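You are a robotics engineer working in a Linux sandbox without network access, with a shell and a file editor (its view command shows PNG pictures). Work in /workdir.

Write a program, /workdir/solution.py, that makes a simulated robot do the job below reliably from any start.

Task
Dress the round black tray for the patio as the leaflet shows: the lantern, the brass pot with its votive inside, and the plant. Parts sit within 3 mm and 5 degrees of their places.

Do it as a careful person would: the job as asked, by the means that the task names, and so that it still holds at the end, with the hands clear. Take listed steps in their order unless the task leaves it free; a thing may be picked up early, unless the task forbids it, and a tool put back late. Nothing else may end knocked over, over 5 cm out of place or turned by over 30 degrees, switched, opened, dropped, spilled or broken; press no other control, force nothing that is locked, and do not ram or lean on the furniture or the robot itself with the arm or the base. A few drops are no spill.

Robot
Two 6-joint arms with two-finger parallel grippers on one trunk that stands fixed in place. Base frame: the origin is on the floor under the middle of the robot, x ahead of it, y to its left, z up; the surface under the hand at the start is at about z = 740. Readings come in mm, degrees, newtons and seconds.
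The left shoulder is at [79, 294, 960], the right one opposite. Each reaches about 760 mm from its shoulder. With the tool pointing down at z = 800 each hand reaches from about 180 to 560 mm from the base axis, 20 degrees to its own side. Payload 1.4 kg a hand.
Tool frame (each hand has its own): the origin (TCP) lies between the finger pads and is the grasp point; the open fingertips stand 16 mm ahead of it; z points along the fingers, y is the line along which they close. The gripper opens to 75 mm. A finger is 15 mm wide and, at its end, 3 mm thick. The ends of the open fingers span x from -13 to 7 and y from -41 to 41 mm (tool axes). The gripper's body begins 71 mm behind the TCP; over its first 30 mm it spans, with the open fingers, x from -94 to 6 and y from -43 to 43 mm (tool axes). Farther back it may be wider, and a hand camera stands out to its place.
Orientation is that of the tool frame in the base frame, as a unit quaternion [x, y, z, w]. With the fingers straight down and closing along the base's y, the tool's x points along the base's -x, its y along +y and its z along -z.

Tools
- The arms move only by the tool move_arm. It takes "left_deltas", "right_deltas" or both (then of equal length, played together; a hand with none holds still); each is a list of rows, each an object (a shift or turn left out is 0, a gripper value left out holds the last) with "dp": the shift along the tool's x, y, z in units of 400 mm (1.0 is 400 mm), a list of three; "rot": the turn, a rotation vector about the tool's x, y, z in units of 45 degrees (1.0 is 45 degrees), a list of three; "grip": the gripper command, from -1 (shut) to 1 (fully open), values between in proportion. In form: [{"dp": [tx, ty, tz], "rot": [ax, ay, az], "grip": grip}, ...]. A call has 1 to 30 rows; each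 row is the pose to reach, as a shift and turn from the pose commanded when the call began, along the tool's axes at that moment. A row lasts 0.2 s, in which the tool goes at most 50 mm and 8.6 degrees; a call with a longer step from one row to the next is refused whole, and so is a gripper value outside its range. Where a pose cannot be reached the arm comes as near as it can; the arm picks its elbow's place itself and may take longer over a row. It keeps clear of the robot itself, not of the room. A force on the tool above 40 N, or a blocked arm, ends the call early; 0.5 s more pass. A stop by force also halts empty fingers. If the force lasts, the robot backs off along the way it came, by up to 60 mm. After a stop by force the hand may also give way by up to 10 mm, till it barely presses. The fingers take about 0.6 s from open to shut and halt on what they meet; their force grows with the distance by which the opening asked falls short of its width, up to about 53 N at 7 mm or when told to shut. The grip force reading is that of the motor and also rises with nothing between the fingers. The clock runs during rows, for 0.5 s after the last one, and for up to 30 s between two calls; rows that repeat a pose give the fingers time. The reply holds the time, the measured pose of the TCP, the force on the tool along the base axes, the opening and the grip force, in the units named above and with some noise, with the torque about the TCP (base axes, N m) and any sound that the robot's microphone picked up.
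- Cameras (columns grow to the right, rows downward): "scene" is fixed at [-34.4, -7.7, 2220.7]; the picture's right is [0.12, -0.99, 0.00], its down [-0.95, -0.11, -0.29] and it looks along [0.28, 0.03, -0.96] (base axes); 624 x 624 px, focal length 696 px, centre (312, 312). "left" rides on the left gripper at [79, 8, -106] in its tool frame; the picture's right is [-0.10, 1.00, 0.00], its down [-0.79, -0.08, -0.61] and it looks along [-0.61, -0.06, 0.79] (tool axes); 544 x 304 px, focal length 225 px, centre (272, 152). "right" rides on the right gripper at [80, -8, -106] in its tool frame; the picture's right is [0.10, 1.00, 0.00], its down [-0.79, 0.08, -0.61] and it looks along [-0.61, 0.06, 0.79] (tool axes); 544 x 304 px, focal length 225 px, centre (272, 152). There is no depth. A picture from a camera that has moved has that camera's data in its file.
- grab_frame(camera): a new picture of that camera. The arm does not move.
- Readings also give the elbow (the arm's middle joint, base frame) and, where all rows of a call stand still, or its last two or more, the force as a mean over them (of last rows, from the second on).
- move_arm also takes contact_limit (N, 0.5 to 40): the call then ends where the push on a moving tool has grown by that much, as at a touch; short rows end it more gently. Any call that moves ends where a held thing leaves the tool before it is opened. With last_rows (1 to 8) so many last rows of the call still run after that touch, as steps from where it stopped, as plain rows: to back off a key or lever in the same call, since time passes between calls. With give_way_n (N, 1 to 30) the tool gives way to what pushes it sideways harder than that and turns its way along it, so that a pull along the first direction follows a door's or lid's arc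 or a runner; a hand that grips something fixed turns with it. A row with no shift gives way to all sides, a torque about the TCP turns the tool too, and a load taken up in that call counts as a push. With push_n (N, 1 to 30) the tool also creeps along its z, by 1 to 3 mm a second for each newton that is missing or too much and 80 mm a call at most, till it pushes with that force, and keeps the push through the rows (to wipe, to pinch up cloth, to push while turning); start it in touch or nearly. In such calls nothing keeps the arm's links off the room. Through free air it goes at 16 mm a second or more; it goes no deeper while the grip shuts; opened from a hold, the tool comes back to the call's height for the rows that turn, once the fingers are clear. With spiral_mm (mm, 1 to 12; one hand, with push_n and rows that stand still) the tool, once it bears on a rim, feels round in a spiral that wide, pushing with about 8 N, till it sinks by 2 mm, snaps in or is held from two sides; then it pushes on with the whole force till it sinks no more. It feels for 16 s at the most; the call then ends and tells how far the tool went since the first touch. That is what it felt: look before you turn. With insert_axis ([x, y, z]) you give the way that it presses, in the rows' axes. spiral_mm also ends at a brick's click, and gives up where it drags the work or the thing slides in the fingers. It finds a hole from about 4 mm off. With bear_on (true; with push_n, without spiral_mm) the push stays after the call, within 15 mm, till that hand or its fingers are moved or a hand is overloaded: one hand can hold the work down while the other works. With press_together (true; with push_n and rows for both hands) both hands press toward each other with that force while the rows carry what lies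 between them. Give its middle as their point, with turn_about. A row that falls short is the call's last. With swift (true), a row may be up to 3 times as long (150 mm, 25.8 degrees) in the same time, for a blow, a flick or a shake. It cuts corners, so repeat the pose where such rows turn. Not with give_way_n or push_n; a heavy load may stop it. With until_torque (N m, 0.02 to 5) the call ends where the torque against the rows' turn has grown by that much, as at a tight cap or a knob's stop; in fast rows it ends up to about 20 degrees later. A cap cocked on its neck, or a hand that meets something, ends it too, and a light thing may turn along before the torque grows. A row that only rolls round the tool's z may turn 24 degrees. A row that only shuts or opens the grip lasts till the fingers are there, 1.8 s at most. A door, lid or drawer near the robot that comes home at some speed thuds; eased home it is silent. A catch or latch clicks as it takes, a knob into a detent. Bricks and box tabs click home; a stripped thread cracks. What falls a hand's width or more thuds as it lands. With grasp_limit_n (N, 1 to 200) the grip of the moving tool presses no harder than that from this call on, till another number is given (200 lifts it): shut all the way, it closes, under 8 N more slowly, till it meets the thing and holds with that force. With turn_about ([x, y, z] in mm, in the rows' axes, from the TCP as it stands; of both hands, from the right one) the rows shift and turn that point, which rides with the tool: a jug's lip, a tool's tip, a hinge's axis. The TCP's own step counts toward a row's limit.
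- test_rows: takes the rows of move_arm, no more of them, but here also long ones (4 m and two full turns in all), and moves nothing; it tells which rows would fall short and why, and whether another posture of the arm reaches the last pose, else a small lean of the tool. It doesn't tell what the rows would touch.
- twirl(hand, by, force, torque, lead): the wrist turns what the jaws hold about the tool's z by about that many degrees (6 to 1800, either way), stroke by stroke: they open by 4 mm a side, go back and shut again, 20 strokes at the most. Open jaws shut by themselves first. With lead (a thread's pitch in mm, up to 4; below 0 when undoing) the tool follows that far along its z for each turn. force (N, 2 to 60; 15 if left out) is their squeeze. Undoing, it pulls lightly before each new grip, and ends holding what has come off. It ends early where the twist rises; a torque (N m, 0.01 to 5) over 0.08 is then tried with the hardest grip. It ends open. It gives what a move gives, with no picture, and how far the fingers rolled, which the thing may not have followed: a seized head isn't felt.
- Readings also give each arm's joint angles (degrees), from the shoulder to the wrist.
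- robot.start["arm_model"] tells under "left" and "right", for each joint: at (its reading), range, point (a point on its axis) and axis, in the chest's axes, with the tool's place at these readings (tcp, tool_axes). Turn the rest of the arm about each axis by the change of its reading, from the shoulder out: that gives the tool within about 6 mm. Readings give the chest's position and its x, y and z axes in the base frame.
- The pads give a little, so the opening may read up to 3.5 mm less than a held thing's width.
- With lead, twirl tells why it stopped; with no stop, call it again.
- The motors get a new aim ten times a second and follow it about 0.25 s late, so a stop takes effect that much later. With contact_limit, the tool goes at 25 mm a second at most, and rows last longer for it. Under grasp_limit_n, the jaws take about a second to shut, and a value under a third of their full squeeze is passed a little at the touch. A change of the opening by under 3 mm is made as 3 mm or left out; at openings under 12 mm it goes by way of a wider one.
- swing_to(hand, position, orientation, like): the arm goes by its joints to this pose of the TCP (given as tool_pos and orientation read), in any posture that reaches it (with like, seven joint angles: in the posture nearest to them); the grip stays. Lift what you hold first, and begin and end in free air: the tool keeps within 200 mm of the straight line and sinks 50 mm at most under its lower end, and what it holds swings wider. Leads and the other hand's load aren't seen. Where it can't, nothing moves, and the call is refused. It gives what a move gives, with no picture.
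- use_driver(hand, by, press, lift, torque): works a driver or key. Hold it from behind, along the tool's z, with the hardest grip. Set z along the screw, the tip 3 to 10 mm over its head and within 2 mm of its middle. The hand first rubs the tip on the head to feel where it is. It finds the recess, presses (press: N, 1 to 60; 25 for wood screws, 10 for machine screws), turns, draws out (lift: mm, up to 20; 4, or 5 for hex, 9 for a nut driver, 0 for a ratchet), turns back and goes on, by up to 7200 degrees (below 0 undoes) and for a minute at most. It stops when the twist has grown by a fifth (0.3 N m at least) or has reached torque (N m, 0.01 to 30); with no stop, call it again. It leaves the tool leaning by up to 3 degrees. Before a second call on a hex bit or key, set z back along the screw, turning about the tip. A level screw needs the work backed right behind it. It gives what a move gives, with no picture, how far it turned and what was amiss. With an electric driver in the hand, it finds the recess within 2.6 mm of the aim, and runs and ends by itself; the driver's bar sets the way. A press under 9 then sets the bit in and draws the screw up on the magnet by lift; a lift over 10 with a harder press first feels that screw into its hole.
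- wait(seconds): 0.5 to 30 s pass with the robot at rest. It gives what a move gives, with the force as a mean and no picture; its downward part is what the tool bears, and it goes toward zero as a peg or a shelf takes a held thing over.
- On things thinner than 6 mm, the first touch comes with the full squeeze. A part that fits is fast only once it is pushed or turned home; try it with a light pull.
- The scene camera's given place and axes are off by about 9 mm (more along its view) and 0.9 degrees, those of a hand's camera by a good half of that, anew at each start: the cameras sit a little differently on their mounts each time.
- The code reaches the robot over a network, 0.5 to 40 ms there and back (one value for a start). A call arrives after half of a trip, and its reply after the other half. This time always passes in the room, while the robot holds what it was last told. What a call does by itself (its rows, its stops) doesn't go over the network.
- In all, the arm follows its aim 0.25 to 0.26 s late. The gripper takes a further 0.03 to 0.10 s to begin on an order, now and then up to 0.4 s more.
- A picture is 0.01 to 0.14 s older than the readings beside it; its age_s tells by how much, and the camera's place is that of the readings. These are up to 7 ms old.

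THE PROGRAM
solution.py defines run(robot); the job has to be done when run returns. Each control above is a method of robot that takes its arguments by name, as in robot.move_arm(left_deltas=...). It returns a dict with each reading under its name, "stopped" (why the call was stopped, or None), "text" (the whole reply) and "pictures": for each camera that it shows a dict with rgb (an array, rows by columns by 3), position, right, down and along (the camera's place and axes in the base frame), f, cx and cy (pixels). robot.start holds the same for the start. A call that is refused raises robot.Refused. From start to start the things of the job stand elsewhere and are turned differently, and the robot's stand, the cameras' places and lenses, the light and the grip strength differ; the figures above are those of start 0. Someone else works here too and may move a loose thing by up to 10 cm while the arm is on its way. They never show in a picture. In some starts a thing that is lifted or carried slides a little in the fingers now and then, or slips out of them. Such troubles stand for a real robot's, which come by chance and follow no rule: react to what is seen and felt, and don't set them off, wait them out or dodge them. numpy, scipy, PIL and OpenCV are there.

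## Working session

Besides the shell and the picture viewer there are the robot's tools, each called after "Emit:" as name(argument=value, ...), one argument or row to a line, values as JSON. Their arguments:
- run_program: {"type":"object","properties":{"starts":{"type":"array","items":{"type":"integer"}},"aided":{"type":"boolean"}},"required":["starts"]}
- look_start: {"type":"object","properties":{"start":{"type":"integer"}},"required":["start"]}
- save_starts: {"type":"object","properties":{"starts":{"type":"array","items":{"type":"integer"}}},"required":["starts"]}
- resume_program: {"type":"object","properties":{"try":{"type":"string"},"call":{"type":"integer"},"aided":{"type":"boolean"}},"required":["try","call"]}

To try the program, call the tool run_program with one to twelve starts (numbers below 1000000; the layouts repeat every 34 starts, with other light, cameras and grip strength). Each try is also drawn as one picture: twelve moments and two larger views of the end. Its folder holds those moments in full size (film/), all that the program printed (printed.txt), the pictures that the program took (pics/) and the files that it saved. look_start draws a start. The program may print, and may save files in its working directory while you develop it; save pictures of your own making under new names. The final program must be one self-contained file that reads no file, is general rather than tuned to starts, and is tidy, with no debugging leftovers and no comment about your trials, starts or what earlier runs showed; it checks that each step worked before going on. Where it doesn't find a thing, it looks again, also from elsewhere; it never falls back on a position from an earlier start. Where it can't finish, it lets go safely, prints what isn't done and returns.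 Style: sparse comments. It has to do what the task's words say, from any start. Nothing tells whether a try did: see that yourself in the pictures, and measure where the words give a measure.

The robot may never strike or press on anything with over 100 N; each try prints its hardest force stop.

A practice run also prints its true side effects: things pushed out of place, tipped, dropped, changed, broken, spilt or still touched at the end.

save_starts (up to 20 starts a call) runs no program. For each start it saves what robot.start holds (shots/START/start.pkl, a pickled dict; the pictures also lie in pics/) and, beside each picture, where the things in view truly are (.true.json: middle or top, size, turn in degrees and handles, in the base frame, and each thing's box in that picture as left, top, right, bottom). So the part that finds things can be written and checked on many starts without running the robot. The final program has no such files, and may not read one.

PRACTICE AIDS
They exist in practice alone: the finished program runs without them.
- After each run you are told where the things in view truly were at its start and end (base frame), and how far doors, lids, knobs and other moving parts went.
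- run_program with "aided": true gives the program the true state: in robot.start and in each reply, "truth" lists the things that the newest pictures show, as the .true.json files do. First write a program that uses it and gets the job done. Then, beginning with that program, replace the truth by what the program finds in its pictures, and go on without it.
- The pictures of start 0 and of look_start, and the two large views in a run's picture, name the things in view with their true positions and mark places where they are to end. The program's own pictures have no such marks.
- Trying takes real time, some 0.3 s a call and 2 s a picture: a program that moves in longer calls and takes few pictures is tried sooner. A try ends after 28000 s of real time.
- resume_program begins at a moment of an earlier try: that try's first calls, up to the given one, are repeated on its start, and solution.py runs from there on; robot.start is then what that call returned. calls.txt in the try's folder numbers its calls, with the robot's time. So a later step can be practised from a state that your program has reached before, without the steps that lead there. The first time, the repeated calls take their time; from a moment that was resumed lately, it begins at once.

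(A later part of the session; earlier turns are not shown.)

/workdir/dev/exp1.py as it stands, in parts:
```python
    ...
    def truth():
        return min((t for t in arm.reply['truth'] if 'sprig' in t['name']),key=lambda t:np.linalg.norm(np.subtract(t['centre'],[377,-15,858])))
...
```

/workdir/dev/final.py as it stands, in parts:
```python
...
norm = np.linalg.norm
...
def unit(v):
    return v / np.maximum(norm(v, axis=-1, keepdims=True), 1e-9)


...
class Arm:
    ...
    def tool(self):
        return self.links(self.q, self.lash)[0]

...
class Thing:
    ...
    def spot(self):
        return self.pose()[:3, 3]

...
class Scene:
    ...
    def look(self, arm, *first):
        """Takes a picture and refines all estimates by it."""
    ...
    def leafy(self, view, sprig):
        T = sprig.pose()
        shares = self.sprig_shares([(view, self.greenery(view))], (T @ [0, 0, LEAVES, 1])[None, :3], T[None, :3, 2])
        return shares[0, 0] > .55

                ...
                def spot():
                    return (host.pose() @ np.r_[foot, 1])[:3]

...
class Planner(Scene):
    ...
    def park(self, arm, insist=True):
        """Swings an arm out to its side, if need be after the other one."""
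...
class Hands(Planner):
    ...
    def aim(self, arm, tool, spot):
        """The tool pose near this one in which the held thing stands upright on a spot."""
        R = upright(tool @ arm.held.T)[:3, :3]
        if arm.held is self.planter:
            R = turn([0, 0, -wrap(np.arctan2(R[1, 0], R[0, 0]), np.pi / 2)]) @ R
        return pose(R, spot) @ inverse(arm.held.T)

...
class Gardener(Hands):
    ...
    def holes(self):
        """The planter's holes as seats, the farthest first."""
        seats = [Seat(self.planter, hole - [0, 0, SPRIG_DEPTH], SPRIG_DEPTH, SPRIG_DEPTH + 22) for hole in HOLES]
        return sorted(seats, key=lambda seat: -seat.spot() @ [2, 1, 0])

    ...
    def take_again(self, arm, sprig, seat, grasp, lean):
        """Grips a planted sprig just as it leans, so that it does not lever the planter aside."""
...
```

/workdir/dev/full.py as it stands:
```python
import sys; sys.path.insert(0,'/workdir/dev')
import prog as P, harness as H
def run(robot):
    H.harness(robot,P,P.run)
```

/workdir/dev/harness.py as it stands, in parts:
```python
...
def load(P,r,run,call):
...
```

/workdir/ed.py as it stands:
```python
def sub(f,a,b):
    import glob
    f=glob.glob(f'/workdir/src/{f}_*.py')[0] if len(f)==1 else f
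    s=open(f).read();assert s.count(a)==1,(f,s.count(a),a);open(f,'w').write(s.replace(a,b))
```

```bash
cd /workdir; cat > t202.py <<'E'
# sequences of (lean along, lean across, last nudge along/across/up) per sprig
import sys,glob,re,pickle,numpy as np
sys.path.insert(0,'dev');import prog as P
from prog import *
for d in sorted(glob.glob('runs/053*')+glob.glob('runs/055*')+glob.glob('runs/056*')):
    txt=open(d+'/log.txt').read();snaps=pickle.load(open(d+'/snaps.pkl','rb'));log=pickle.load(open(d+'/truth.pkl','rb'))
    line=''
    for m in re.finditer(r'\[(\d+)\] (?:lean \[([^\]]*)\]|placed sprig)',txt):
        if m[2] is None: line+=' | ';continue
        c=int(m[1]);v=np.array(m[2].split(),float)
        n=list(re.finditer(r'\[(\d+)\] nudge (\S+) \[([^\]]*)\]',txt[:m.start()]))[-1]
        job=pickle.loads(snaps[max(k for k in snaps if k<=int(n[1]))])[0];T=job.right.tool();a=unit(T[:2,2]);B=np.array([a,[-a[1],a[0]]])
        seat=min(job.holes(),key=lambda s:norm((s.spot()-T[:3,3])[:2]-20*a));hole=(seat.spot()-job.planter.spot())[:2]
        tr=log[c][2]['truth'];pl=[x for x in tr if x['name']=='round planter'];t='?'
        if pl:
            s=[np.r_[np.array(x['centre'][:2])-pl[0]['centre'][:2]-hole,x['tilt']] for x in tr if 'boxwood' in x['name']]
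            s=[x for x in s if norm(x[:2])<8]
            if s: t='t%d'%s[0][2]
        nn=np.array(n[3].split(),float)
        line+=' (%.1f,%.1f %s n%.1f,%.1f)'%(*(B@v),t,nn[0],nn[1])
    print(d[5:8],d[-3:],line)
E
python t202.py
```

```text
053 632  (0.3,-0.2 t1 n-0.2,-0.5) |  (-0.5,0.8 t1 n-0.4,-0.7) |  (2.1,0.4 t1 n0.5,0.4) (1.0,-1.1 t0 n-0.3,0.5) |  (1.2,0.3 t2 n1.4,-0.6) | 
053 633  (-0.8,1.6 t2 n1.9,-0.9) |  (-1.1,0.2 t1 n1.2,-0.2) |  (-1.3,1.1 t3 n0.3,-0.2) |  (1.2,-0.5 t1 n1.6,-0.5) | 
053 634  (-0.8,1.8 t2 n1.1,0.0) (1.2,0.5 t0 n0.0,-0.0) |  (1.7,-0.6 t2 n-0.2,-0.6) |  (1.4,0.3 t1 n0.2,1.3) |  (-1.0,-0.2 t1 n1.1,0.1) | 
053 635  (1.9,-0.3 t2 n2.2,-0.2) |  (0.9,0.6 t1 n-0.3,0.8) |  (2.3,0.4 t2 n2.7,1.0) (0.9,0.6 t0 n1.1,-0.4) |  (1.6,0.5 t1 n0.7,0.2) | 
053 636  (1.1,-0.3 t0 n0.1,-0.1) |  (0.8,1.0 t0 n-0.1,-0.2) |  (1.1,-0.3 t0 n0.5,1.0) |  (1.9,-0.6 t2 n2.2,-0.3) (-1.2,1.7 t2 n1.5,-1.2) | 
053 637  (0.8,0.2 t0 n0.7,-0.1) |  (1.4,-0.7 t2 n0.4,0.3) |  |  (0.3,-1.2 t0 n0.4,1.0) | 
053 638  (-1.2,2.0 t2 n-0.2,0.2) (1.5,0.5 t1 n1.2,-0.8) |  (2.1,-0.3 t2 n-0.1,-2.1) (-2.3,-0.5 t2 n0.4,-0.8) |  (0.6,-2.3 t2 n0.4,-0.4) (0.3,0.7 t0 n0.5,-0.2) |  (-1.2,-0.1 t1 n0.4,0.2) | 
053 639  (0.6,-0.5 t1 n-0.2,-0.9) |  (1.1,0.0 t1 n0.1,-1.8) |  (0.1,0.9 t1 n-0.2,-0.2) |  (0.0,0.3 t1 n0.3,-0.7) | 
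053 640  (1.2,0.0 t0 n1.5,0.0) |  (0.4,1.3 t0 n-0.0,0.3) |  (0.8,-1.3 t1 n-0.4,-0.8) |  (1.7,-0.0 t1 n0.1,-0.3) | 
053 641  |  (0.5,2.0 t1 n-0.2,-1.4) (1.4,1.0 t1 n0.8,-0.1) |  (0.6,-0.9 t0 n0.6,0.4) |  (0.9,-0.3 t0 n0.1,-0.0) | 
055 467  (1.7,-0.6 t2 n2.3,-1.1) |  (1.8,-0.7 t2 n-0.0,-0.4) |  (0.8,0.3 t0 n0.1,-0.0) |  (0.6,0.4 t0 n-0.3,-0.0) | 
055 471  (1.2,-0.0 t0 n0.4,0.3) |  (1.6,0.2 t2 n2.0,-0.7) |  (0.8,-0.1 t0 n0.1,-0.1) |  (-0.8,1.7 t2 n-0.1,-0.1) | 
055 473  (-1.8,1.5 t3 n0.5,0.3) (0.3,-0.0 t1 n0.4,-0.1) |  (-1.5,-0.2 t1 n1.0,-0.1) |  (1.6,-1.4 t2 n0.4,-0.6) (1.8,0.3 t2 n1.6,1.4) |  (0.4,0.1 t0 n0.1,-0.9) | 
055 479  (1.8,-0.3 t1 n0.3,0.5) |  (1.7,-0.1 t2 n2.1,-2.5) |  (1.3,-0.3 t0 n-0.2,0.1) |  (1.0,-0.5 t0 n-0.2,-0.6) | 
055 480  (-0.0,-1.4 t1 n0.8,1.0) |  (-0.8,1.9 t2 n0.1,-1.1) (2.2,-0.4 t3 n0.8,0.8) |  (2.0,0.7 t2 n0.7,-0.7) (-1.3,1.3 t2 n-0.1,-0.4) |  (0.1,0.5 t1 n0.3,-0.6) | 
055 481  (-0.4,1.0 t1 n0.2,1.0) |  (0.5,0.4 t0 n0.0,-1.0) |  (1.4,-2.6 t3 n1.2,-1.3) (0.7,-0.1 t0 n0.3,1.0) |  (-0.1,-1.1 t1 n-0.1,0.1) | 
055 482  (1.2,-0.0 t1 n1.3,0.3) |  (0.5,1.8 t1 n-0.1,1.0) |  (2.2,0.5 t2 n1.9,0.7) (0.7,0.5 t0 n-0.3,-0.2) |  (-3.0,-0.1 t3 n-0.4,0.1) (1.4,0.1 t2 n0.5,1.8) | 
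055 486  (1.5,-0.3 t1 n1.2,-0.2) |  (1.8,0.2 t1 n1.1,-0.6) |  (-2.1,-1.4 t3 n0.9,0.7) (2.5,0.1 t2 n2.8,0.7) |  (0.4,-0.3 t1 n-0.2,-1.5) | 
055 490  (-0.2,2.1 t2 n0.9,0.9) (-2.6,-0.8 t3 n1.1,1.0) |  (2.2,-0.2 t2 n0.5,0.1) (1.1,-0.5 t1 n0.2,-1.1) |  (0.6,-0.9 t2 n1.1,-0.6) |  (0.7,0.3 t0 n-0.0,0.0) | 
055 492  (-2.7,-1.1 t4 n-0.1,-0.1) (0.8,0.4 t0 n0.6,-0.7) |  (0.3,0.1 t1 n0.1,-1.1) |  (1.8,0.6 t2 n2.4,0.2) |  (0.8,0.2 t0 n0.1,0.9) | 
056 500  (0.1,-0.4 t1 n0.2,-0.5) |  (1.5,-0.7 t2 n-0.1,0.8) |  (0.8,0.5 t0 n0.9,0.3) |  (0.6,-0.8 t0 n-0.4,-0.4) | 
056 501  (1.0,0.3 t0 n-0.1,0.3) |  (1.5,-0.7 t2 n0.3,-1.6) |  (0.3,0.6 t1 n-0.1,0.6) |  (1.5,-0.3 t1 n0.1,0.9) | 
056 503  |  (0.7,0.5 t1 n1.3,0.2) |  (1.3,-0.0 t0 n-0.3,0.2) | 
056 506  (-0.1,0.8 t1 n0.9,-0.6) |  (1.4,0.3 t0 n0.0,-0.1) |  (1.9,0.4 t1 n1.1,1.2) (1.0,0.2 t0 n-0.0,-0.8) |  (-0.6,-0.3 t1 n1.7,0.0) | 
056 509  (0.9,-0.2 t0 n1.4,1.0) |  (1.6,-0.2 t3 n0.6,1.8) |  (2.2,0.7 t1 n1.4,2.4) (2.4,-0.1 t1 n0.2,-0.2) (-1.1,1.1 t1 n-0.0,-1.5) |  (0.6,-0.3 t0 n-0.6,0.3) | 
056 514  (-2.5,-1.0 t3 n1.9,0.2) (0.0,-1.9 t1 n0.8,1.1) (0.3,0.3 t1 n-0.2,0.6) |  (0.1,2.8 t3 n-0.3,1.1) (1.7,-0.6 t2 n-0.2,1.4) |  (0.2,-1.4 t0 n0.2,-0.4) (0.9,-0.4 t0 n1.0,-0.1) |  (1.4,-0.5 t1 n1.1,-1.8) | 
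056 519  (-2.7,-0.4 t3 n0.4,-0.7) (-0.1,0.2 t1 n-0.1,-0.1) |  (1.6,0.0 t2 n0.2,-0.9) |  (-1.8,0.8 t3 n-0.1,0.3) (0.1,0.1 t1 n0.9,0.4) |  (-0.8,-2.5 t2 n0.4,0.5) (-0.4,-0.7 t0 n1.3,-0.2) | 
056 521  (-1.6,1.5 t2 n0.6,-0.3) (-2.7,-1.1 t3 n0.9,0.4) (-2.0,1.0 t2 n-0.1,-0.5) |  (1.7,-0.2 t1 n-0.3,-1.1) (1.0,-0.1 t0 n0.0,1.8) |  (1.1,-0.2 t0 n1.0,0.2) |  (0.0,0.5 t1 n1.3,-0.8) | 
056 526  (-1.1,2.1 t3 n0.8,-0.4) (1.1,0.6 t1 n1.9,0.8) |  (0.4,0.3 t0 n-0.4,-0.6) |  (1.5,0.7 t1 n0.4,0.6) |  (0.2,0.0 t0 n1.7,-0.7) | 
056 529  (0.5,0.6 t1 n0.6,0.1) |  (0.6,0.3 t0 n0.2,0.5) |  (0.3,-0.5 t0 n0.1,0.4) |  (-0.8,1.0 t1 n-0.2,-1.1) (0.8,-0.2 t2 n2.0,-0.8) | 
```

```bash
cd /workdir; python t199.py | head -7; cat > t203.py <<'E'
# truth of the sprig through each nudge that ended in a backward lean
import sys,glob,re,pickle,numpy as np
sys.path.insert(0,'dev');import prog as P
from prog import *
for d in sorted(glob.glob('runs/053*')+glob.glob('runs/055*')+glob.glob('runs/056*')):
    txt=open(d+'/log.txt').read();snaps=pickle.load(open(d+'/snaps.pkl','rb'));log=pickle.load(open(d+'/truth.pkl','rb'))
    for m in re.finditer(r'\[(\d+)\] lean \[([^\]]*)\]',txt):
        c=int(m[1]);v=np.array(m[2].split(),float)
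        r=int(list(re.finditer(r'\[(\d+)\] release',txt[:m.start()]))[-1][1])
        ns={int(n[1]):np.array(n[3].split(),float) for n in re.finditer(r'\[(\d+)\] nudge (\S+) \[([^\]]*)\]',txt[:m.start()]) if int(n[1])>r}
        job=pickle.loads(snaps[max(k for k in snaps if k<=max(ns))])[0];T=job.right.tool();a=unit(T[:2,2]);B=np.array([a,[-a[1],a[0]]])
        if (B@v)[0]>-1.4: continue
        seat=min(job.holes(),key=lambda s:norm((s.spot()-T[:3,3])[:2]-20*a));hole=(seat.spot()-job.planter.spot())[:2]
        line=f'{d[5:8]} {d[-3:]} hole {np.round(hole)} pitch {np.degrees(np.arccos(-T[2,2])):.0f} az {np.degrees(np.arctan2(a[1],a[0])):.0f}:'
        for k in range(r-3,c+1):
            tr=log[k][2]['truth']
            if not tr or log[k][0]!='grab_frame': continue
            pl=[x for x in tr if x['name']=='round planter']
            if pl:
                s=[np.r_[B@(np.array(x['centre'][:2])-pl[0]['centre'][:2]-hole),x['tilt'],x['centre'][2]] for x in tr if 'boxwood' in x['name']]
                s=[x for x in s if norm(x[:2])<8]
                if s: line+=' [%s %.1f,%.1f t%d z%d]'%('n%.1f'%ns[k][0] if k in ns else k-r,*s[0])
        print(line)
E
python t203.py
```

```text
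150 mean [ 0.5   0.08  0.42  0.03  1.17 -0.23 -0.26  0.55 -0.06] 
sd [1.22 0.89 1.33 1.04 0.97 0.64 0.57 0.74 0.81] 
median [ 0.74  0.05  0.58  0.06  1.   -0.23 -0.2   0.38 -0.08]
meas ahead [ 0  5  4  4  9  7  8 23 32 27 21 10  0  0] 
meas side  [ 0  1  2  1 10 17 41 36 23  6  9  3  1  0]
true~meas [ 1.   -0.08] [ 0.93 -0.05] resid [0.52 0.64]
depth -2 -0.3 8 [-3.  -0.5  0.4  0.6  0.6  0.7  0.8  1.3]
053 638 hole [ 25. -24.] pitch 49 az 70: [4 -4.3,1.2 t4 z858] [n-4.9 -1.8,-0.0 t2 z858] [n-0.5 0.1,0.7 t1 z858] [n0.4 0.5,-0.3 t1 z858] [14 -2.7,-0.4 t2 z858] [16 -2.7,-0.4 t2 z858]
055 473 hole [25. 25.] pitch 76 az 40: [-3 -0.1,0.7 t0 z882] [-1 -0.1,0.7 t0 z871] [4 -3.6,-0.3 t4 z858] [n-5.1 -3.6,-0.3 t4 z858] [n-1.7 -2.2,-0.2 t3 z858] [n0.5 -0.7,-0.1 t1 z858] [13 -2.3,1.2 t3 z858] [16 -2.3,1.2 t3 z858] [18 -2.3,1.2 t3 z858]
055 473 hole [ 25. -24.] pitch 49 az 70: [-3 -1.4,-0.9 t1 z883] [-1 -1.4,-0.9 t1 z872] [4 -3.4,1.5 t3 z858] [n-4.4 -0.1,-1.5 t1 z858] [n1.0 0.5,-0.3 t1 z858] [11 -1.7,-0.0 t1 z858] [14 -1.7,-0.0 t1 z858] [16 -1.7,-0.0 t1 z858]
055 482 hole [-24. -25.] pitch 48 az 40: [-3 -0.1,-0.6 t1 z882] [-1 -0.1,-0.6 t1 z870] [4 -3.6,-0.2 t4 z858] [n-4.5 -1.6,0.7 t2 z858] [n-0.4 0.6,0.2 t0 z858] [11 -2.9,-0.8 t3 z858] [14 -2.9,-0.8 t3 z858] [16 -2.9,-0.8 t3 z858]
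055 486 hole [-24.  25.] pitch 47 az 21: [-3 0.5,0.3 t1 z884] [-1 -0.5,0.6 t1 z872] [4 -3.4,-1.5 t4 z858] [n-6.2 -2.7,0.4 t3 z858] [n0.9 1.4,-0.1 t1 z858] [11 -2.1,-0.9 t3 z858] [15 -2.1,-0.9 t3 z858] [17 -2.1,-0.9 t3 z858]
055 490 hole [25. 25.] pitch 48 az 40: [4 -3.6,-0.3 t4 z858] [n-3.7 -1.4,-0.9 t2 z858] [n-1.8 -0.1,0.7 t1 z858] [n1.1 1.3,0.8 t1 z858] [14 -2.9,0.4 t3 z858] [16 -2.9,0.4 t3 z858]
055 492 hole [25. 25.] pitch 56 az 40: [-3 0.6,-0.0 t0 z884] [-1 0.6,-0.0 t0 z872] [4 -3.5,-1.8 t4 z858] [n-5.2 -2.2,-0.2 t3 z858] [n-0.7 0.6,-0.0 t0 z858] [n-0.1 0.6,-0.0 t0 z858] [13 -3.5,-1.8 t4 z858] [16 -3.5,-1.8 t4 z858] [18 -3.5,-1.8 t4 z858]
056 514 hole [24. 25.] pitch 63 az 30: [-3 0.7,0.0 t1 z884] [-1 1.2,0.9 t0 z873] [4 -3.4,-1.1 t3 z858] [n-4.7 -3.4,-1.1 t3 z858] [n-1.0 -1.5,0.2 t2 z858] [n1.9 0.7,0.0 t0 z858] [13 -2.5,-1.6 t3 z858] [16 -2.5,-1.6 t3 z858] [18 -2.5,-1.6 t3 z858]
056 519 hole [24. 25.] pitch 76 az 30: [-3 0.7,0.1 t1 z883] [-1 0.7,0.1 t0 z872] [4 -2.0,-0.6 t3 z858] [n-5.5 -2.0,-0.6 t3 z858] [n-1.2 -1.1,-1.1 t2 z858] [n0.4 0.2,-0.8 t1 z858] [13 -2.0,-0.6 t3 z858] [16 -2.0,-0.6 t3 z858] [18 -2.0,-0.6 t3 z858]
056 519 hole [-25.  24.] pitch 55 az 21: [-3 0.7,0.4 t1 z883] [-1 0.4,-0.6 t1 z872] [4 -1.9,-0.8 t3 z858] [n-4.3 -1.5,0.1 t2 z858] [n-0.1 1.7,0.0 t0 z858] [11 -1.1,1.1 t3 z858] [14 -1.1,1.1 t3 z858] [16 -1.1,1.1 t3 z858]
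056 521 hole [25. 24.] pitch 56 az 20: [-3 0.2,-0.5 t1 z885] [-1 0.5,0.5 t1 z873] [4 -3.3,-1.3 t3 z858] [n-3.0 -1.7,0.2 t2 z858] [n-1.6 -0.7,-0.1 t1 z858] [n0.6 0.5,0.5 t0 z858] [13 -2.3,1.5 t2 z858] [17 -2.3,1.5 t2 z858] [19 -2.3,1.5 t2 z858]
056 521 hole [25. 24.] pitch 56 az 20: [4 -3.3,-1.3 t4 z858] [n-3.0 -1.7,0.2 t2 z858] [n-0.7 0.2,-0.5 t1 z858] [n0.9 0.6,0.4 t0 z858] [14 -3.3,-1.3 t3 z858] [17 -3.3,-1.3 t3 z858]
056 521 hole [25. 24.] pitch 55 az 20: [4 -3.3,-1.3 t4 z858] [n-2.1 -0.7,-0.2 t1 z858] [n-1.1 -0.7,-0.2 t1 z858] [n-1.6 0.6,0.4 t1 z858] [n-0.1 0.6,0.4 t0 z858] [16 -2.6,0.5 t2 z858] [18 -2.6,0.5 t2 z858]
```

```bash
cd /workdir; python - <<'E'
from ed import sub
sub('h',"""        grasp = self.aim(arm, tool, np.zeros(3))
        self.leave_upright(arm, seat, grasp)
        view = self.look(watcher, self.planter, sprig)
        self.park(watcher)
        for allowed in (1.9, 2.1, 2.3) if self.leafy(view, sprig) else ():
            lean = self.lean(arm, seat)
            off_hole = np.cross(lean, [0, 0, 52])[:2]
            off_plan = off_hole + (self.planter.spot() - self.seats['planter'].spot())[:2]
            if norm(off_hole) < 1 or max(norm(off_hole), norm(off_plan)) < allowed:
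                break
            self.take_again(arm, sprig, seat, grasp, lean)
            self.leave_upright(arm, seat, grasp)
        return view

    def leave_upright(self, arm, seat, grasp):
""","""        grasp = self.aim(arm, tool, np.zeros(3))
        self.leave_upright(arm, seat, grasp)
        view = self.look(watcher, self.planter, sprig)
        self.park(watcher)
        if self.leafy(view, sprig):
            self.straighten(arm, sprig, seat, grasp)
        return view

    def straighten(self, arm, sprig, seat, grasp):
        \"\"\"Sets a planted sprig anew while it leans too far. One that has fallen back toward the hand is nudged further.\"\"\"
        further = 0
        for allowed in 1.9, 2.1, 2.3, 2.5, 2.5:
            lean = self.lean(arm, seat)
            off_hole = np.cross(lean, [0, 0, 52])[:2]
            off_plan = off_hole + (self.planter.spot() - self.seats['planter'].spot())[:2]
            forward = off_hole @ unit(grasp[:2, 2])
            if norm(off_hole) < 1 or max(norm(off_hole), norm(off_plan)) < (allowed if forward > 0 else 1.8):
                return
            further = np.clip(further + .45 * (.7 - forward), -1, 3)
            dbg('further', further)
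            self.take_again(arm, sprig, seat, grasp, lean)
            self.leave_upright(arm, seat, grasp, further)

    def leave_upright(self, arm, seat, grasp, further=0.):
""")
sub('h',"(depth - 16.7) * ahead)","(depth + further - 16.5) * ahead)")
E
grep -n "def unit" -A3 src/a_geom.py; cat t171.py | head -30; python t171.py 056 2>&1 | cut -c1-260 | head -30
```

```text
98:def unit(v):
99-    return v / np.maximum(norm(v, axis=-1, keepdims=True), 1e-9)
100-
101-
# planter's true place during planting
import sys,pickle,glob,re,numpy as np
for pat in sys.argv[1:]:
  for d in sorted(glob.glob(f'runs/{pat}*')):
    log=pickle.load(open(d+'/truth.pkl','rb'));txt=open(d+'/log.txt').read()
    first=int(re.search(r'\[(\d+)\] placed planter',txt)[1])
    ev={int(m[1]):m[2] for m in re.finditer(r'\[(\d+)\] (release|nudge|over sprig \[.*?\]|placed \w+|gripped \w+)',txt)}
    last=None;o=[]
    for c in range(first,len(log)):
        for x in log[c][2]['truth'] or []:
            if x['name']=='round planter':
                p=(*x['centre'][:2],x['yaw'])
                if p!=last:
                    near=min((k for k in ev if k>=c),default=None)
                    o.append(f"{c}:{np.subtract(p,last).astype(int) if last else p}<{ev.get(near,'')[:34].replace('over sprig','')}>");last=p
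    print(d[5:],' '.join(o)[:520])
056_start500 82:(392.0, -28.0, -90.0)<placed planter> 248:[ 0 -1  0]<placed votive>
056_start501 76:(332.0, -132.0, -90.0)<placed planter>
056_start503 76:(346.0, -151.0, -90.0)<placed planter> 643:[ -1 -16   2]<gripped sprig> 644:[1 0 0]<gripped sprig> 645:[14  2 13]<gripped sprig> 646:[1 3 4]<gripped sprig> 719:[0 1 0]< [ 0.49  0.02 45.45]> 729:[-1  0 -1]< [ 5.87  1.61 32.82]> 740:[-1  2 -2]< [
056_start506 81:(352.0, -40.0, 90.0)<placed planter>
056_start509 76:(450.0, 1.0, -90.0)<placed planter>
056_start514 76:(481.0, -127.0, -90.0)<placed planter> 559:[0 1 0]<release> 583:[ 1 -1  0]<release>
056_start519 78:(425.0, -54.0, -90.0)<placed planter> 673:[1 0 1]<release>
056_start521 76:(367.0, -146.0, -90.0)<placed planter>
056_start526 85:(453.0, -39.0, -90.0)<placed planter> 576:[ 0 -1  0]<release>
056_start529 79:(382.0, 52.0, -90.0)<placed planter>
```

```bash
cd /workdir; python build.py dev; cp -r src tmp/src_059
```

```text
(no output)
```

Emit:
run_program(
  starts=[653,654,655,521,514,490,492,503],
  aided=true,
)

```text
start 653: the program ran to its end; ended at 1605 s after 919 calls; force stops 0; side effects: none; picture: runs/059_start653/film.png
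truly, at the start (base frame, mm): round tray middle [406.0, 144.0, 750.0], turned -90.0 degrees; lantern base middle [303.0, 437.0, 754.0], turned -77.0 degrees; battery candle middle [463.0, 392.0, 785.0], turned -22.0 degrees; lattice sleeve middle [458.0, 547.0, 815.0], turned -96.0 degrees; lantern lid middle [311.0, 607.0, 761.0], turned 74.0 degrees; brass pot middle [284.0, -117.0, 771.0], turned -107.0 degrees; scented votive middle [661.0, 447.0, 762.0], turned -113.0 degrees; pot lid middle [295.0, -260.0, 762.0], turned -90.0 degrees; round planter middle [446.0, -103.0, 789.0], turned -84.0 degrees; boxwood sprig middle [642.0, -126.0, 762.0], turned -122.0 degrees; boxwood sprig middle [590.0, -331.0, 762.0], turned 170.0 degrees; boxwood sprig middle [318.0, -370.0, 762.0], turned 126.0 degrees; boxwood sprig middle [610.0, -240.0, 762.0], turned -130.0 degrees; face panel middle [330.0, -520.0, 756.0], turned -90.0 degrees; panel rest middle [330.0, -520.0, 746.0], turned -90.0 degrees; sprig block middle [460.0, -260.0, 760.0], turned -90.0 degrees
truly, at the end (base frame, mm): round tray middle [406.0, 144.0, 750.0], turned -90.0 degrees; lantern base middle [476.0, 192.0, 759.0], turned -126.0 degrees; lattice sleeve middle [476.0, 192.0, 827.0], turned -139.0 degrees; lantern lid middle [476.0, 192.0, 916.0], turned 4.0 degrees; brass pot middle [329.0, 179.0, 776.0], turned -29.0 degrees; pot lid middle [328.0, 180.0, 822.0], turned -49.0 degrees; round planter middle [414.0, 59.0, 794.0], turned -90.0 degrees; boxwood sprig middle [390.0, 35.0, 858.0], turned 155.0 degrees; boxwood sprig middle [439.0, 35.0, 858.0], turned -173.0 degrees; boxwood sprig middle [436.0, 81.0, 858.0], turned 139.0 degrees; boxwood sprig middle [388.0, 85.0, 858.0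], turned 126.0 degrees; face panel middle [330.0, -520.0, 756.0], turned -90.0 degrees; panel rest middle [330.0, -520.0, 746.0], turned -90.0 degrees; letterbox hatch middle [470.0, -520.0, 753.0], turned -90.0 degrees
The tray is dressed.

start 654: the program ran to its end; ended at 1305 s after 716 calls; force stops 0; side effects: none; picture: runs/059_start654/film.png
truly, at the start (base frame, mm): round tray middle [347.0, 86.0, 750.0], turned -92.0 degrees; lantern base middle [265.0, 358.0, 754.0], turned 155.0 degrees; battery candle middle [425.0, 308.0, 785.0], turned 10.0 degrees; lattice sleeve middle [447.0, 462.0, 815.0], turned -6.0 degrees; lantern lid middle [272.0, 527.0, 761.0], turned 6.0 degrees; brass pot middle [230.0, -182.0, 771.0], turned 148.0 degrees; scented votive middle [553.0, 561.0, 762.0], turned 84.0 degrees; pot lid middle [254.0, -366.0, 762.0], turned -3.0 degrees; round planter middle [405.0, -160.0, 789.0], turned -90.0 degrees; boxwood sprig middle [536.0, -118.0, 763.0], turned 27.0 degrees; boxwood sprig middle [534.0, -339.0, 762.0], turned -142.0 degrees; boxwood sprig middle [565.0, -233.0, 763.0], turned -107.0 degrees; boxwood sprig middle [390.0, -443.0, 763.0], turned -82.0 degrees; sprig block middle [404.0, -342.0, 760.0], turned -92.0 degrees; face panel middle [280.0, -570.0, 756.0], turned -90.0 degrees; panel rest middle [280.0, -570.0, 746.0], turned -90.0 degrees
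truly, at the end (base frame, mm): round tray middle [347.0, 86.0, 750.0], turned -93.0 degrees; lantern base middle [417.0, 134.0, 759.0], turned 95.0 degrees; lattice sleeve middle [416.0, 134.0, 827.0], turned -53.0 degrees; lantern lid middle [416.0, 135.0, 916.0], turned -64.0 degrees; brass pot middle [270.0, 121.0, 776.0], turned 177.0 degrees; pot lid middle [270.0, 121.0, 822.0], turned 108.0 degrees; round planter middle [356.0, 0.0, 794.0], turned -90.0 degrees; boxwood sprig middle [381.0, 25.0, 858.0], turned 94.0 degrees; boxwood sprig middle [332.0, 25.0, 858.0], turned 92.0 degrees; boxwood sprig middle [380.0, -23.0, 858.0], turned 36.0 degrees; boxwood sprig middle [333.0, -23.0, 858.0], turned 31.0 degrees; face panel middle [280.0, -570.0, 756.0], turned -90.0 degrees; panel rest middle [280.0, -570.0, 746.0], turned -90.0 degrees; time plate middle [320.0, 745.0, 758.0], turned -90.0 degrees; day plate middle [385.0, 720.0, 758.0], turned -90.0 degrees; letterbox hatch middle [420.0, -570.0, 753.0], turned -90.0 degrees
The tray is dressed.

start 655: the program ran to its end; ended at 1297 s after 724 calls; force stops 0; side effects: none; picture: runs/059_start655/film.png
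truly, at the start (base frame, mm): round tray middle [418.0, 32.0, 750.0], turned -90.0 degrees; lantern base middle [364.0, 282.0, 754.0], turned -86.0 degrees; battery candle middle [469.0, 245.0, 785.0], turned 8.0 degrees; lattice sleeve middle [668.0, 427.0, 815.0], turned -120.0 degrees; lantern lid middle [399.0, 444.0, 761.0], turned -83.0 degrees; brass pot middle [370.0, -222.0, 771.0], turned -90.0 degrees; scented votive middle [551.0, 300.0, 762.0], turned 11.0 degrees; pot lid middle [306.0, -354.0, 762.0], turned -93.0 degrees; round planter middle [501.0, -223.0, 789.0], turned -94.0 degrees; boxwood sprig middle [512.0, -451.0, 762.0], turned 78.0 degrees; boxwood sprig middle [352.0, -455.0, 762.0], turned 113.0 degrees; boxwood sprig middle [734.0, -309.0, 762.0], turned 13.0 degrees; boxwood sprig middle [648.0, -251.0, 762.0], turned -107.0 degrees; face panel middle [380.0, -620.0, 756.0], turned -90.0 degrees; panel rest middle [380.0, -620.0, 746.0], turned -90.0 degrees; sprig block middle [510.0, -360.0, 760.0], turned -90.0 degrees
truly, at the end (base frame, mm): round tray middle [418.0, 32.0, 750.0], turned -90.0 degrees; lantern base middle [488.0, 80.0, 759.0], turned -104.0 degrees; battery candle middle [488.0, 80.0, 797.0], turned -7.0 degrees; lattice sleeve middle [488.0, 80.0, 827.0], turned -160.0 degrees; lantern lid middle [488.0, 81.0, 916.0], turned -133.0 degrees; brass pot middle [341.0, 68.0, 776.0], turned -58.0 degrees; pot lid middle [340.0, 67.0, 822.0], turned -30.0 degrees; round planter middle [425.0, -54.0, 794.0], turned -90.0 degrees; boxwood sprig middle [401.0, -30.0, 858.0], turned 87.0 degrees; boxwood sprig middle [450.0, -29.0, 858.0], turned 130.0 degrees; boxwood sprig middle [402.0, -78.0, 858.0], turned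 97.0 degrees; boxwood sprig middle [450.0, -78.0, 858.0], turned 176.0 degrees; face panel middle [380.0, -620.0, 756.0], turned -90.0 degrees; panel rest middle [380.0, -620.0, 746.0], turned -90.0 degrees; time plate middle [420.0, 695.0, 758.0], turned -90.0 degrees
The tray is dressed.

start 521: the program ran to its end; ended at 1366 s after 740 calls; force stops 0; side effects: none; picture: runs/059_start521/film.png
truly, at the start (base frame, mm): round tray middle [359.0, -62.0, 750.0], turned -88.0 degrees; lantern base middle [237.0, 196.0, 754.0], turned -93.0 degrees; battery candle middle [434.0, 166.0, 785.0], turned -3.0 degrees; lattice sleeve middle [512.0, 330.0, 815.0], turned 87.0 degrees; lantern lid middle [341.0, 339.0, 761.0], turned -13.0 degrees; brass pot middle [270.0, -310.0, 771.0], turned -177.0 degrees; scented votive middle [514.0, 151.0, 762.0], turned -72.0 degrees; pot lid middle [242.0, -459.0, 762.0], turned -5.0 degrees; round planter middle [405.0, -310.0, 789.0], turned -90.0 degrees; boxwood sprig middle [503.0, -260.0, 762.0], turned 17.0 degrees; boxwood sprig middle [738.0, -259.0, 762.0], turned -55.0 degrees; boxwood sprig middle [575.0, -555.0, 762.0], turned -171.0 degrees; boxwood sprig middle [466.0, -558.0, 762.0], turned 64.0 degrees; sprig block middle [410.0, -460.0, 760.0], turned -90.0 degrees; tray leaflet middle [673.0, -41.0, 873.0], turned -87.0 degrees
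truly, at the end (base frame, mm): round tray middle [359.0, -62.0, 750.0], turned -88.0 degrees; lantern base middle [429.0, -13.0, 759.0], turned -82.0 degrees; lattice sleeve middle [429.0, -14.0, 827.0], turned 43.0 degrees; lantern lid middle [428.0, -13.0, 916.0], turned -63.0 degrees; brass pot middle [281.0, -27.0, 776.0], turned -88.0 degrees; pot lid middle [282.0, -26.0, 822.0], turned 105.0 degrees; round planter middle [366.0, -147.0, 794.0], turned -90.0 degrees; boxwood sprig middle [392.0, -121.0, 858.0], turned 97.0 degrees; boxwood sprig middle [342.0, -170.0, 858.0], turned 91.0 degrees; boxwood sprig middle [391.0, -170.0, 858.0], turned 177.0 degrees; boxwood sprig middle [342.0, -122.0, 858.0], turned 94.0 degrees; face panel middle [280.0, -720.0, 756.0], turned -90.0 degrees; panel rest middle [280.0, -720.0, 746.0], turned -90.0 degrees; day plate middle [385.0, 570.0, 758.0], turned -90.0 degrees; sprig block middle [410.0, -460.0, 760.0], turned -90.0 degrees; sign post middle [450.0, 565.0, 749.0], turned 90.0 degrees
The tray is dressed.

start 514: the program ran to its end; ended at 1194 s after 650 calls; force stops 0; side effects: none; picture: runs/059_start514/film.png
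truly, at the start (base frame, mm): round tray middle [474.0, -41.0, 750.0], turned -95.0 degrees; lantern base middle [351.0, 216.0, 754.0], turned 90.0 degrees; battery candle middle [460.0, 206.0, 785.0], turned 110.0 degrees; lattice sleeve middle [661.0, 261.0, 815.0], turned -117.0 degrees; lantern lid middle [365.0, 397.0, 761.0], turned -104.0 degrees; brass pot middle [301.0, -309.0, 771.0], turned -88.0 degrees; scented votive middle [491.0, 280.0, 762.0], turned 133.0 degrees; pot lid middle [333.0, -474.0, 762.0], turned 18.0 degrees; round planter middle [490.0, -305.0, 789.0], turned -87.0 degrees; boxwood sprig middle [515.0, -485.0, 803.0], turned -47.0 degrees; boxwood sprig middle [632.0, -304.0, 762.0], turned -153.0 degrees; boxwood sprig middle [690.0, -457.0, 763.0], turned 174.0 degrees; boxwood sprig middle [628.0, -519.0, 763.0], turned -17.0 degrees; sprig block middle [507.0, -464.0, 760.0], turned -86.0 degrees
truly, at the end (base frame, mm): round tray middle [474.0, -41.0, 750.0], turned -95.0 degrees; lantern base middle [544.0, 7.0, 759.0], turned 80.0 degrees; lattice sleeve middle [543.0, 8.0, 827.0], turned -140.0 degrees; lantern lid middle [543.0, 8.0, 916.0], turned -143.0 degrees; brass pot middle [396.0, -5.0, 776.0], turned -42.0 degrees; pot lid middle [397.0, -4.0, 822.0], turned 117.0 degrees; round planter middle [481.0, -126.0, 794.0], turned -90.0 degrees; boxwood sprig middle [505.0, -150.0, 858.0], turned 58.0 degrees; boxwood sprig middle [506.0, -101.0, 858.0], turned 120.0 degrees; boxwood sprig middle [457.0, -151.0, 858.0], turned -163.0 degrees; boxwood sprig middle [457.0, -101.0, 858.0], turned 1.0 degrees; time plate middle [420.0, 595.0, 758.0], turned -90.0 degrees; face panel middle [380.0, -720.0, 756.0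], turned -90.0 degrees; panel rest middle [380.0, -720.0, 746.0], turned -90.0 degrees; day plate middle [485.0, 570.0, 758.0], turned -90.0 degrees
The tray is dressed.

start 490: the program ran to its end; ended at 1300 s after 710 calls; force stops 0; side effects: none; picture: runs/059_start490/film.png
truly, at the start (base frame, mm): round tray middle [414.0, 1.0, 750.0], turned -2.0 degrees; lantern base middle [285.0, 253.0, 754.0], turned -88.0 degrees; battery candle middle [407.0, 310.0, 785.0], turned 28.0 degrees; lattice sleeve middle [619.0, 394.0, 815.0], turned -24.0 degrees; lantern lid middle [255.0, 411.0, 761.0], turned -89.0 degrees; brass pot middle [310.0, -253.0, 771.0], turned -82.0 degrees; scented votive middle [453.0, 223.0, 762.0], turned 149.0 degrees; pot lid middle [293.0, -404.0, 762.0], turned -95.0 degrees; round planter middle [463.0, -254.0, 789.0], turned -96.0 degrees; boxwood sprig middle [356.0, -513.0, 762.0], turned 91.0 degrees; boxwood sprig middle [703.0, -391.0, 763.0], turned 60.0 degrees; boxwood sprig middle [749.0, -157.0, 763.0], turned 152.0 degrees; boxwood sprig middle [734.0, -255.0, 762.0], turned -29.0 degrees; sprig block middle [431.0, -399.0, 760.0], turned -96.0 degrees; face panel middle [330.0, -670.0, 756.0], turned -90.0 degrees; panel rest middle [330.0, -670.0, 746.0], turned -90.0 degrees
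truly, at the end (base frame, mm): round tray middle [414.0, 1.0, 750.0], turned -2.0 degrees; lantern base middle [483.0, 50.0, 759.0], turned -78.0 degrees; lattice sleeve middle [484.0, 50.0, 827.0], turned -60.0 degrees; lantern lid middle [484.0, 50.0, 916.0], turned -179.0 degrees; brass pot middle [337.0, 37.0, 776.0], turned -56.0 degrees; pot lid middle [338.0, 36.0, 822.0], turned -14.0 degrees; round planter middle [422.0, -84.0, 794.0], turned -90.0 degrees; boxwood sprig middle [447.0, -59.0, 858.0], turned 144.0 degrees; boxwood sprig middle [448.0, -107.0, 858.0], turned -36.0 degrees; boxwood sprig middle [399.0, -108.0, 858.0], turned -52.0 degrees; boxwood sprig middle [398.0, -60.0, 858.0], turned 65.0 degrees; face panel middle [330.0, -670.0, 756.0], turned -90.0 degrees; panel rest middle [330.0, -670.0, 746.0], turned -90.0 degrees; time plate middle [370.0, 645.0, 758.0], turned -90.0 degrees; sprig block middle [431.0, -399.0, 760.0], turned -96.0 degrees; day plate middle [435.0, 620.0, 758.0], turned -90.0 degrees
The tray is dressed.

start 492: the program ran to its end; ended at 1188 s after 644 calls; force stops 0; side effects: none; picture: runs/059_start492/film.png
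truly, at the start (base frame, mm): round tray middle [445.0, 45.0, 750.0], turned -90.0 degrees; lantern base middle [358.0, 300.0, 754.0], turned -80.0 degrees; battery candle middle [493.0, 255.0, 785.0], turned -51.0 degrees; lattice sleeve middle [643.0, 415.0, 815.0], turned -31.0 degrees; lantern lid middle [336.0, 447.0, 761.0], turned -7.0 degrees; brass pot middle [331.0, -191.0, 771.0], turned -92.0 degrees; scented votive middle [490.0, 343.0, 762.0], turned -117.0 degrees; pot lid middle [340.0, -366.0, 762.0], turned -3.0 degrees; round planter middle [499.0, -215.0, 789.0], turned -96.0 degrees; boxwood sprig middle [525.0, -385.0, 803.0], turned -29.0 degrees; boxwood sprig middle [653.0, -201.0, 762.0], turned -143.0 degrees; boxwood sprig middle [629.0, -466.0, 762.0], turned -89.0 degrees; boxwood sprig middle [649.0, -318.0, 762.0], turned 53.0 degrees; face panel middle [380.0, -620.0, 756.0], turned -90.0 degrees; panel rest middle [380.0, -620.0, 746.0], turned -90.0 degrees; sprig block middle [510.0, -360.0, 760.0], turned -90.0 degrees
truly, at the end (base frame, mm): round tray middle [445.0, 45.0, 750.0], turned -90.0 degrees; lantern base middle [515.0, 93.0, 759.0], turned -85.0 degrees; lattice sleeve middle [515.0, 94.0, 827.0], turned -58.0 degrees; lantern lid middle [515.0, 93.0, 916.0], turned -57.0 degrees; brass pot middle [369.0, 80.0, 776.0], turned -64.0 degrees; pot lid middle [369.0, 79.0, 822.0], turned 59.0 degrees; round planter middle [453.0, -40.0, 794.0], turned -90.0 degrees; boxwood sprig middle [478.0, -64.0, 858.0], turned -53.0 degrees; boxwood sprig middle [478.0, -16.0, 858.0], turned 140.0 degrees; boxwood sprig middle [429.0, -64.0, 858.0], turned 113.0 degrees; boxwood sprig middle [429.0, -15.0, 858.0], turned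 95.0 degrees; face panel middle [380.0, -620.0, 756.0], turned -90.0 degrees; panel rest middle [380.0, -620.0, 746.0], turned -90.0 degrees; time plate middle [420.0, 695.0, 758.0], turned -90.0 degrees
The tray is dressed.

start 503: the program ran to its end; ended at 1539 s after 859 calls; force stops 0; side effects: none; picture: runs/059_start503/film.png
truly, at the start (base frame, mm): round tray middle [338.0, -65.0, 750.0], turned -89.0 degrees; lantern base middle [260.0, 207.0, 754.0], turned -86.0 degrees; battery candle middle [397.0, 214.0, 785.0], turned 44.0 degrees; lattice sleeve middle [486.0, 364.0, 815.0], turned -156.0 degrees; lantern lid middle [281.0, 355.0, 761.0], turned -94.0 degrees; brass pot middle [224.0, -340.0, 771.0], turned 75.0 degrees; scented votive middle [444.0, 143.0, 762.0], turned -85.0 degrees; pot lid middle [224.0, -482.0, 762.0], turned -174.0 degrees; round planter middle [405.0, -310.0, 789.0], turned -90.0 degrees; boxwood sprig middle [413.0, -504.0, 802.0], turned 138.0 degrees; boxwood sprig middle [439.0, -416.0, 815.0], turned -77.0 degrees; boxwood sprig middle [551.0, -335.0, 762.0], turned -31.0 degrees; boxwood sprig middle [586.0, -531.0, 762.0], turned -40.0 degrees; sprig block middle [407.0, -466.0, 760.0], turned -77.0 degrees; tray leaflet middle [632.0, 36.0, 873.0], turned -90.0 degrees
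truly, at the end (base frame, mm): round tray middle [338.0, -65.0, 750.0], turned -89.0 degrees; lantern base middle [409.0, -17.0, 759.0], turned -76.0 degrees; battery candle middle [408.0, -16.0, 797.0], turned 14.0 degrees; lattice sleeve middle [408.0, -16.0, 827.0], turned 155.0 degrees; lantern lid middle [408.0, -15.0, 916.0], turned -177.0 degrees; brass pot middle [262.0, -30.0, 776.0], turned 106.0 degrees; pot lid middle [261.0, -30.0, 822.0], turned -55.0 degrees; round planter middle [354.0, -147.0, 794.0], turned -96.0 degrees; boxwood sprig middle [329.0, -122.0, 858.0], turned 151.0 degrees; boxwood sprig middle [181.0, -359.0, 762.0], turned 89.0 degrees; boxwood sprig middle [375.0, -176.0, 858.0], turned 169.0 degrees; boxwood sprig middle [378.0, -127.0, 858.0], turned 67.0 degrees; face panel middle [280.0, -720.0, 756.0], turned -90.0 degrees; panel rest middle [280.0, -720.0, 746.0], turned -90.0 degrees; day plate middle [385.0, 570.0, 758.0], turned -90.0 degrees; sprig block middle [402.0, -462.0, 760.0], turned -72.0 degrees
Stopped: the sprig is not in the fingers.
Not in place: planter, sprig.
```

```bash
cd /workdir; cp tmp/solution_057.py solution.py; python t178.py 059 | cut -c1-330; python t171.py 059_start503 | cut -c1-900; grep -n -E "nudge|lean|regrip|further|placed sprig|release|TROUBLE|CUT" runs/059_start653/log.txt | cut -c1-140 | head -70
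```

```text
059_start490 711 worst battery candle 1.7 tilt 0 sprigs 0.7/0.8/0 2.1/2.2/2 1.6/1.8/1 0.7/1.1/0 | the candle is not where it wasx1
059_start492 645 worst pot lid 1.9 tilt 0 sprigs 0.7/0.8/0 0.7/1.1/0 0.7/0.8/0 0.7/0.8/0 | the lantern base is not where it wasx1, the sprig is not where it wasx1
059_start503 860 worst round planter 8.7 tilt 0 sprigs 11.0/3.0/4 9.8/16.3/3 0.7/8.4/3 5.7/5.1/3 4.5/8.0/4 | CUT rightx2, the right arm was stoppedx2, the stem cannot be seen from two sidesx1, the sprig cannot be made outx2, the sprig is not where it wasx1, the sprig is not in the fingersx4
059_start514 651 worst brass pot 1.3 tilt 0 sprigs 0.7/1.2/0 0.7/0.3/0 0.7/0.8/1 0.7/0.3/0 | the pot lid is not where it wasx1
059_start521 741 worst brass pot 1.5 tilt 0 sprigs 2.1/1.4/1 1.6/1.2/0 1.6/1.2/0 0.7/0.3/0 | the lantern base is not in its placex1
059_start653 920 worst pot lid 1.3 tilt 0 sprigs 0.7/0.8/0 0.7/0.8/0 3.5/3.6/3 2.1/1.7/2 | the pot is not in its placex3, the votive cannot be brought to its placex1, UNSTACK potx1
059_start654 717 worst round planter 1.8 tilt 0 sprigs 0.7/2.0/0 0.7/2.0/0 1.6/0.8/0 2.1/2.8/2 | no sprig is within reachx1
059_start655 725 worst pot lid 1.5 tilt 0 sprigs 0.7/1.8/0 0.7/0.8/0 1.6/1.1/1 0.7/0.8/0 | the sprig is not where it wasx1
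parts rms 1.46 max 8.7; sprigs vs planter rms 3.12 max 11.0, vs tray rms 3.87 max 16.3; tilts [20  4  3  4  2]
059_start503 76:(346.0, -150.0, -90.0)<placed planter> 633:[13  6 -8]<nudge> 656:[0 1 0]<gripped sprig> 833:[-1  0  0]<gripped sprig> 838:[ 1 -1  0]<gripped sprig> 851:[-2  0  1]<gripped sprig> 852:[-3 -2  1]<gripped sprig> 853:[ 0 -1  0]<gripped sprig>
318:[117] TROUBLE Trouble('the pot is not in its place')
458:[187] TROUBLE Trouble('the votive cannot be brought to its place')
935:[435] TROUBLE Trouble('the pot is not in its place')
1009:[471] TROUBLE Trouble('the pot is not in its place')
1374:[654] release 50
1381:[660] nudge -3.5 [-3.47 -1.25 -0.65]
1385:[662] nudge -1.1 [-1.    0.02  0.02]
1389:[664] nudge -0.2 [0.24 1.13 1.59]
1404:[672] lean [-1.59  0.11] contrast 24.66 pair [1 9]
1406:[672] placed sprig
1494:[712] release 50
1501:[718] nudge -3.5 [-3.26 -0.09  0.02]
1505:[720] nudge -1.1 [-0.74  2.2   0.06]
1509:[722] nudge -0.2 [-0.59  0.56 -2.73]
1513:[724] nudge 0.3 [ 0.17 -1.49 -0.51]
1528:[733] lean [0.11 1.2 ] contrast 14.29 pair [0 8]
1530:[733] placed sprig
1652:[797] release 50
1659:[803] nudge -3.5 [-3.85 -0.49 -1.05]
1663:[805] nudge -1.1 [-1.82  0.04  0.52]
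1667:[807] nudge -0.2 [-1.04 -0.22 -1.58]
1671:[809] nudge 0.3 [2.52 1.68 3.44]
1686:[817] lean [1.56 1.06] contrast 13.61 pair [0 8]
1688:[817] placed sprig
1825:[886] release 50
1832:[892] nudge -3.5 [-1.89 -1.16  1.32]
1836:[894] nudge -1.1 [-0.56 -0.11  0.77]
1840:[896] nudge -0.2 [-1.16  0.02 -0.17]
1844:[898] nudge 0.3 [-1.59  0.14 -1.21]
1848:[900] nudge 0.5 [ 0.43  0.2  -0.62]
1863:[908] lean [0.82 0.07] contrast 10.1 pair [1 9]
1865:[908] placed sprig
```

```bash
cd /workdir; grep -n -E "placed sprig|TROUBLE|CUT|moved|release|regrip|lean" runs/059_start503/log.txt | cut -c1-160 | tail -50
```

```text
642:[278] moved pot lid 0.7 0.88 [-0.05  0.97 -0.04  2.87  0.98 -0.5 ]
847:[380] moved sprig 0.11 0.81 [ 0.08 -2.32  6.27 -2.63 -0.26 -0.17]
911:[407] release 50
927:[419] CUT right None ['right hand out of reach, approached as far as the arm can']
928:[419] TROUBLE Trouble('the right arm was stopped')
936:[423] placed sprig
1021:[465] release 50
1051:[484] lean [-0.31  0.88] contrast 10.8 pair [35  7]
1053:[484] placed sprig
1057:[486] moved block 0.24 0.96 [ 4.3  -0.04 -1.34 -1.53  2.07 -4.32]
1069:[490] moved sprig 0.45 0.97 [-1.52 -0.54 -0.58  0.65  2.17 -2.78]
1174:[547] release 50
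1208:[568] lean [1.36 0.4 ] contrast 10.01 pair [35  7]
1210:[568] placed sprig
1356:[632] release 50
1358:[636] moved planter 0.26 0.78 [-2.97 -3.46 10.52  0.5  -4.41  0.22]
1375:[645] TROUBLE Trouble('the stem cannot be seen from two sides')
1410:[662] CUT right stopped in row 10 (right hand): the held thing left the tool; the commanded pose is now the measured one []
1411:[662] TROUBLE Trouble('the right arm was stopped')
1524:[732] TROUBLE Trouble('the sprig cannot be made out')
1579:[761] TROUBLE Trouble('the sprig is not where it was')
1621:[786] TROUBLE Trouble('the sprig cannot be made out')
1681:[820] TROUBLE Trouble('the sprig is not in the fingers')
1712:[837] TROUBLE Trouble('the sprig is not in the fingers')
1743:[855] TROUBLE Trouble('the sprig is not in the fingers')
1745:[857] TROUBLE, the last Trouble('the sprig is not in the fingers') Error Traceback (most recent call last):
```

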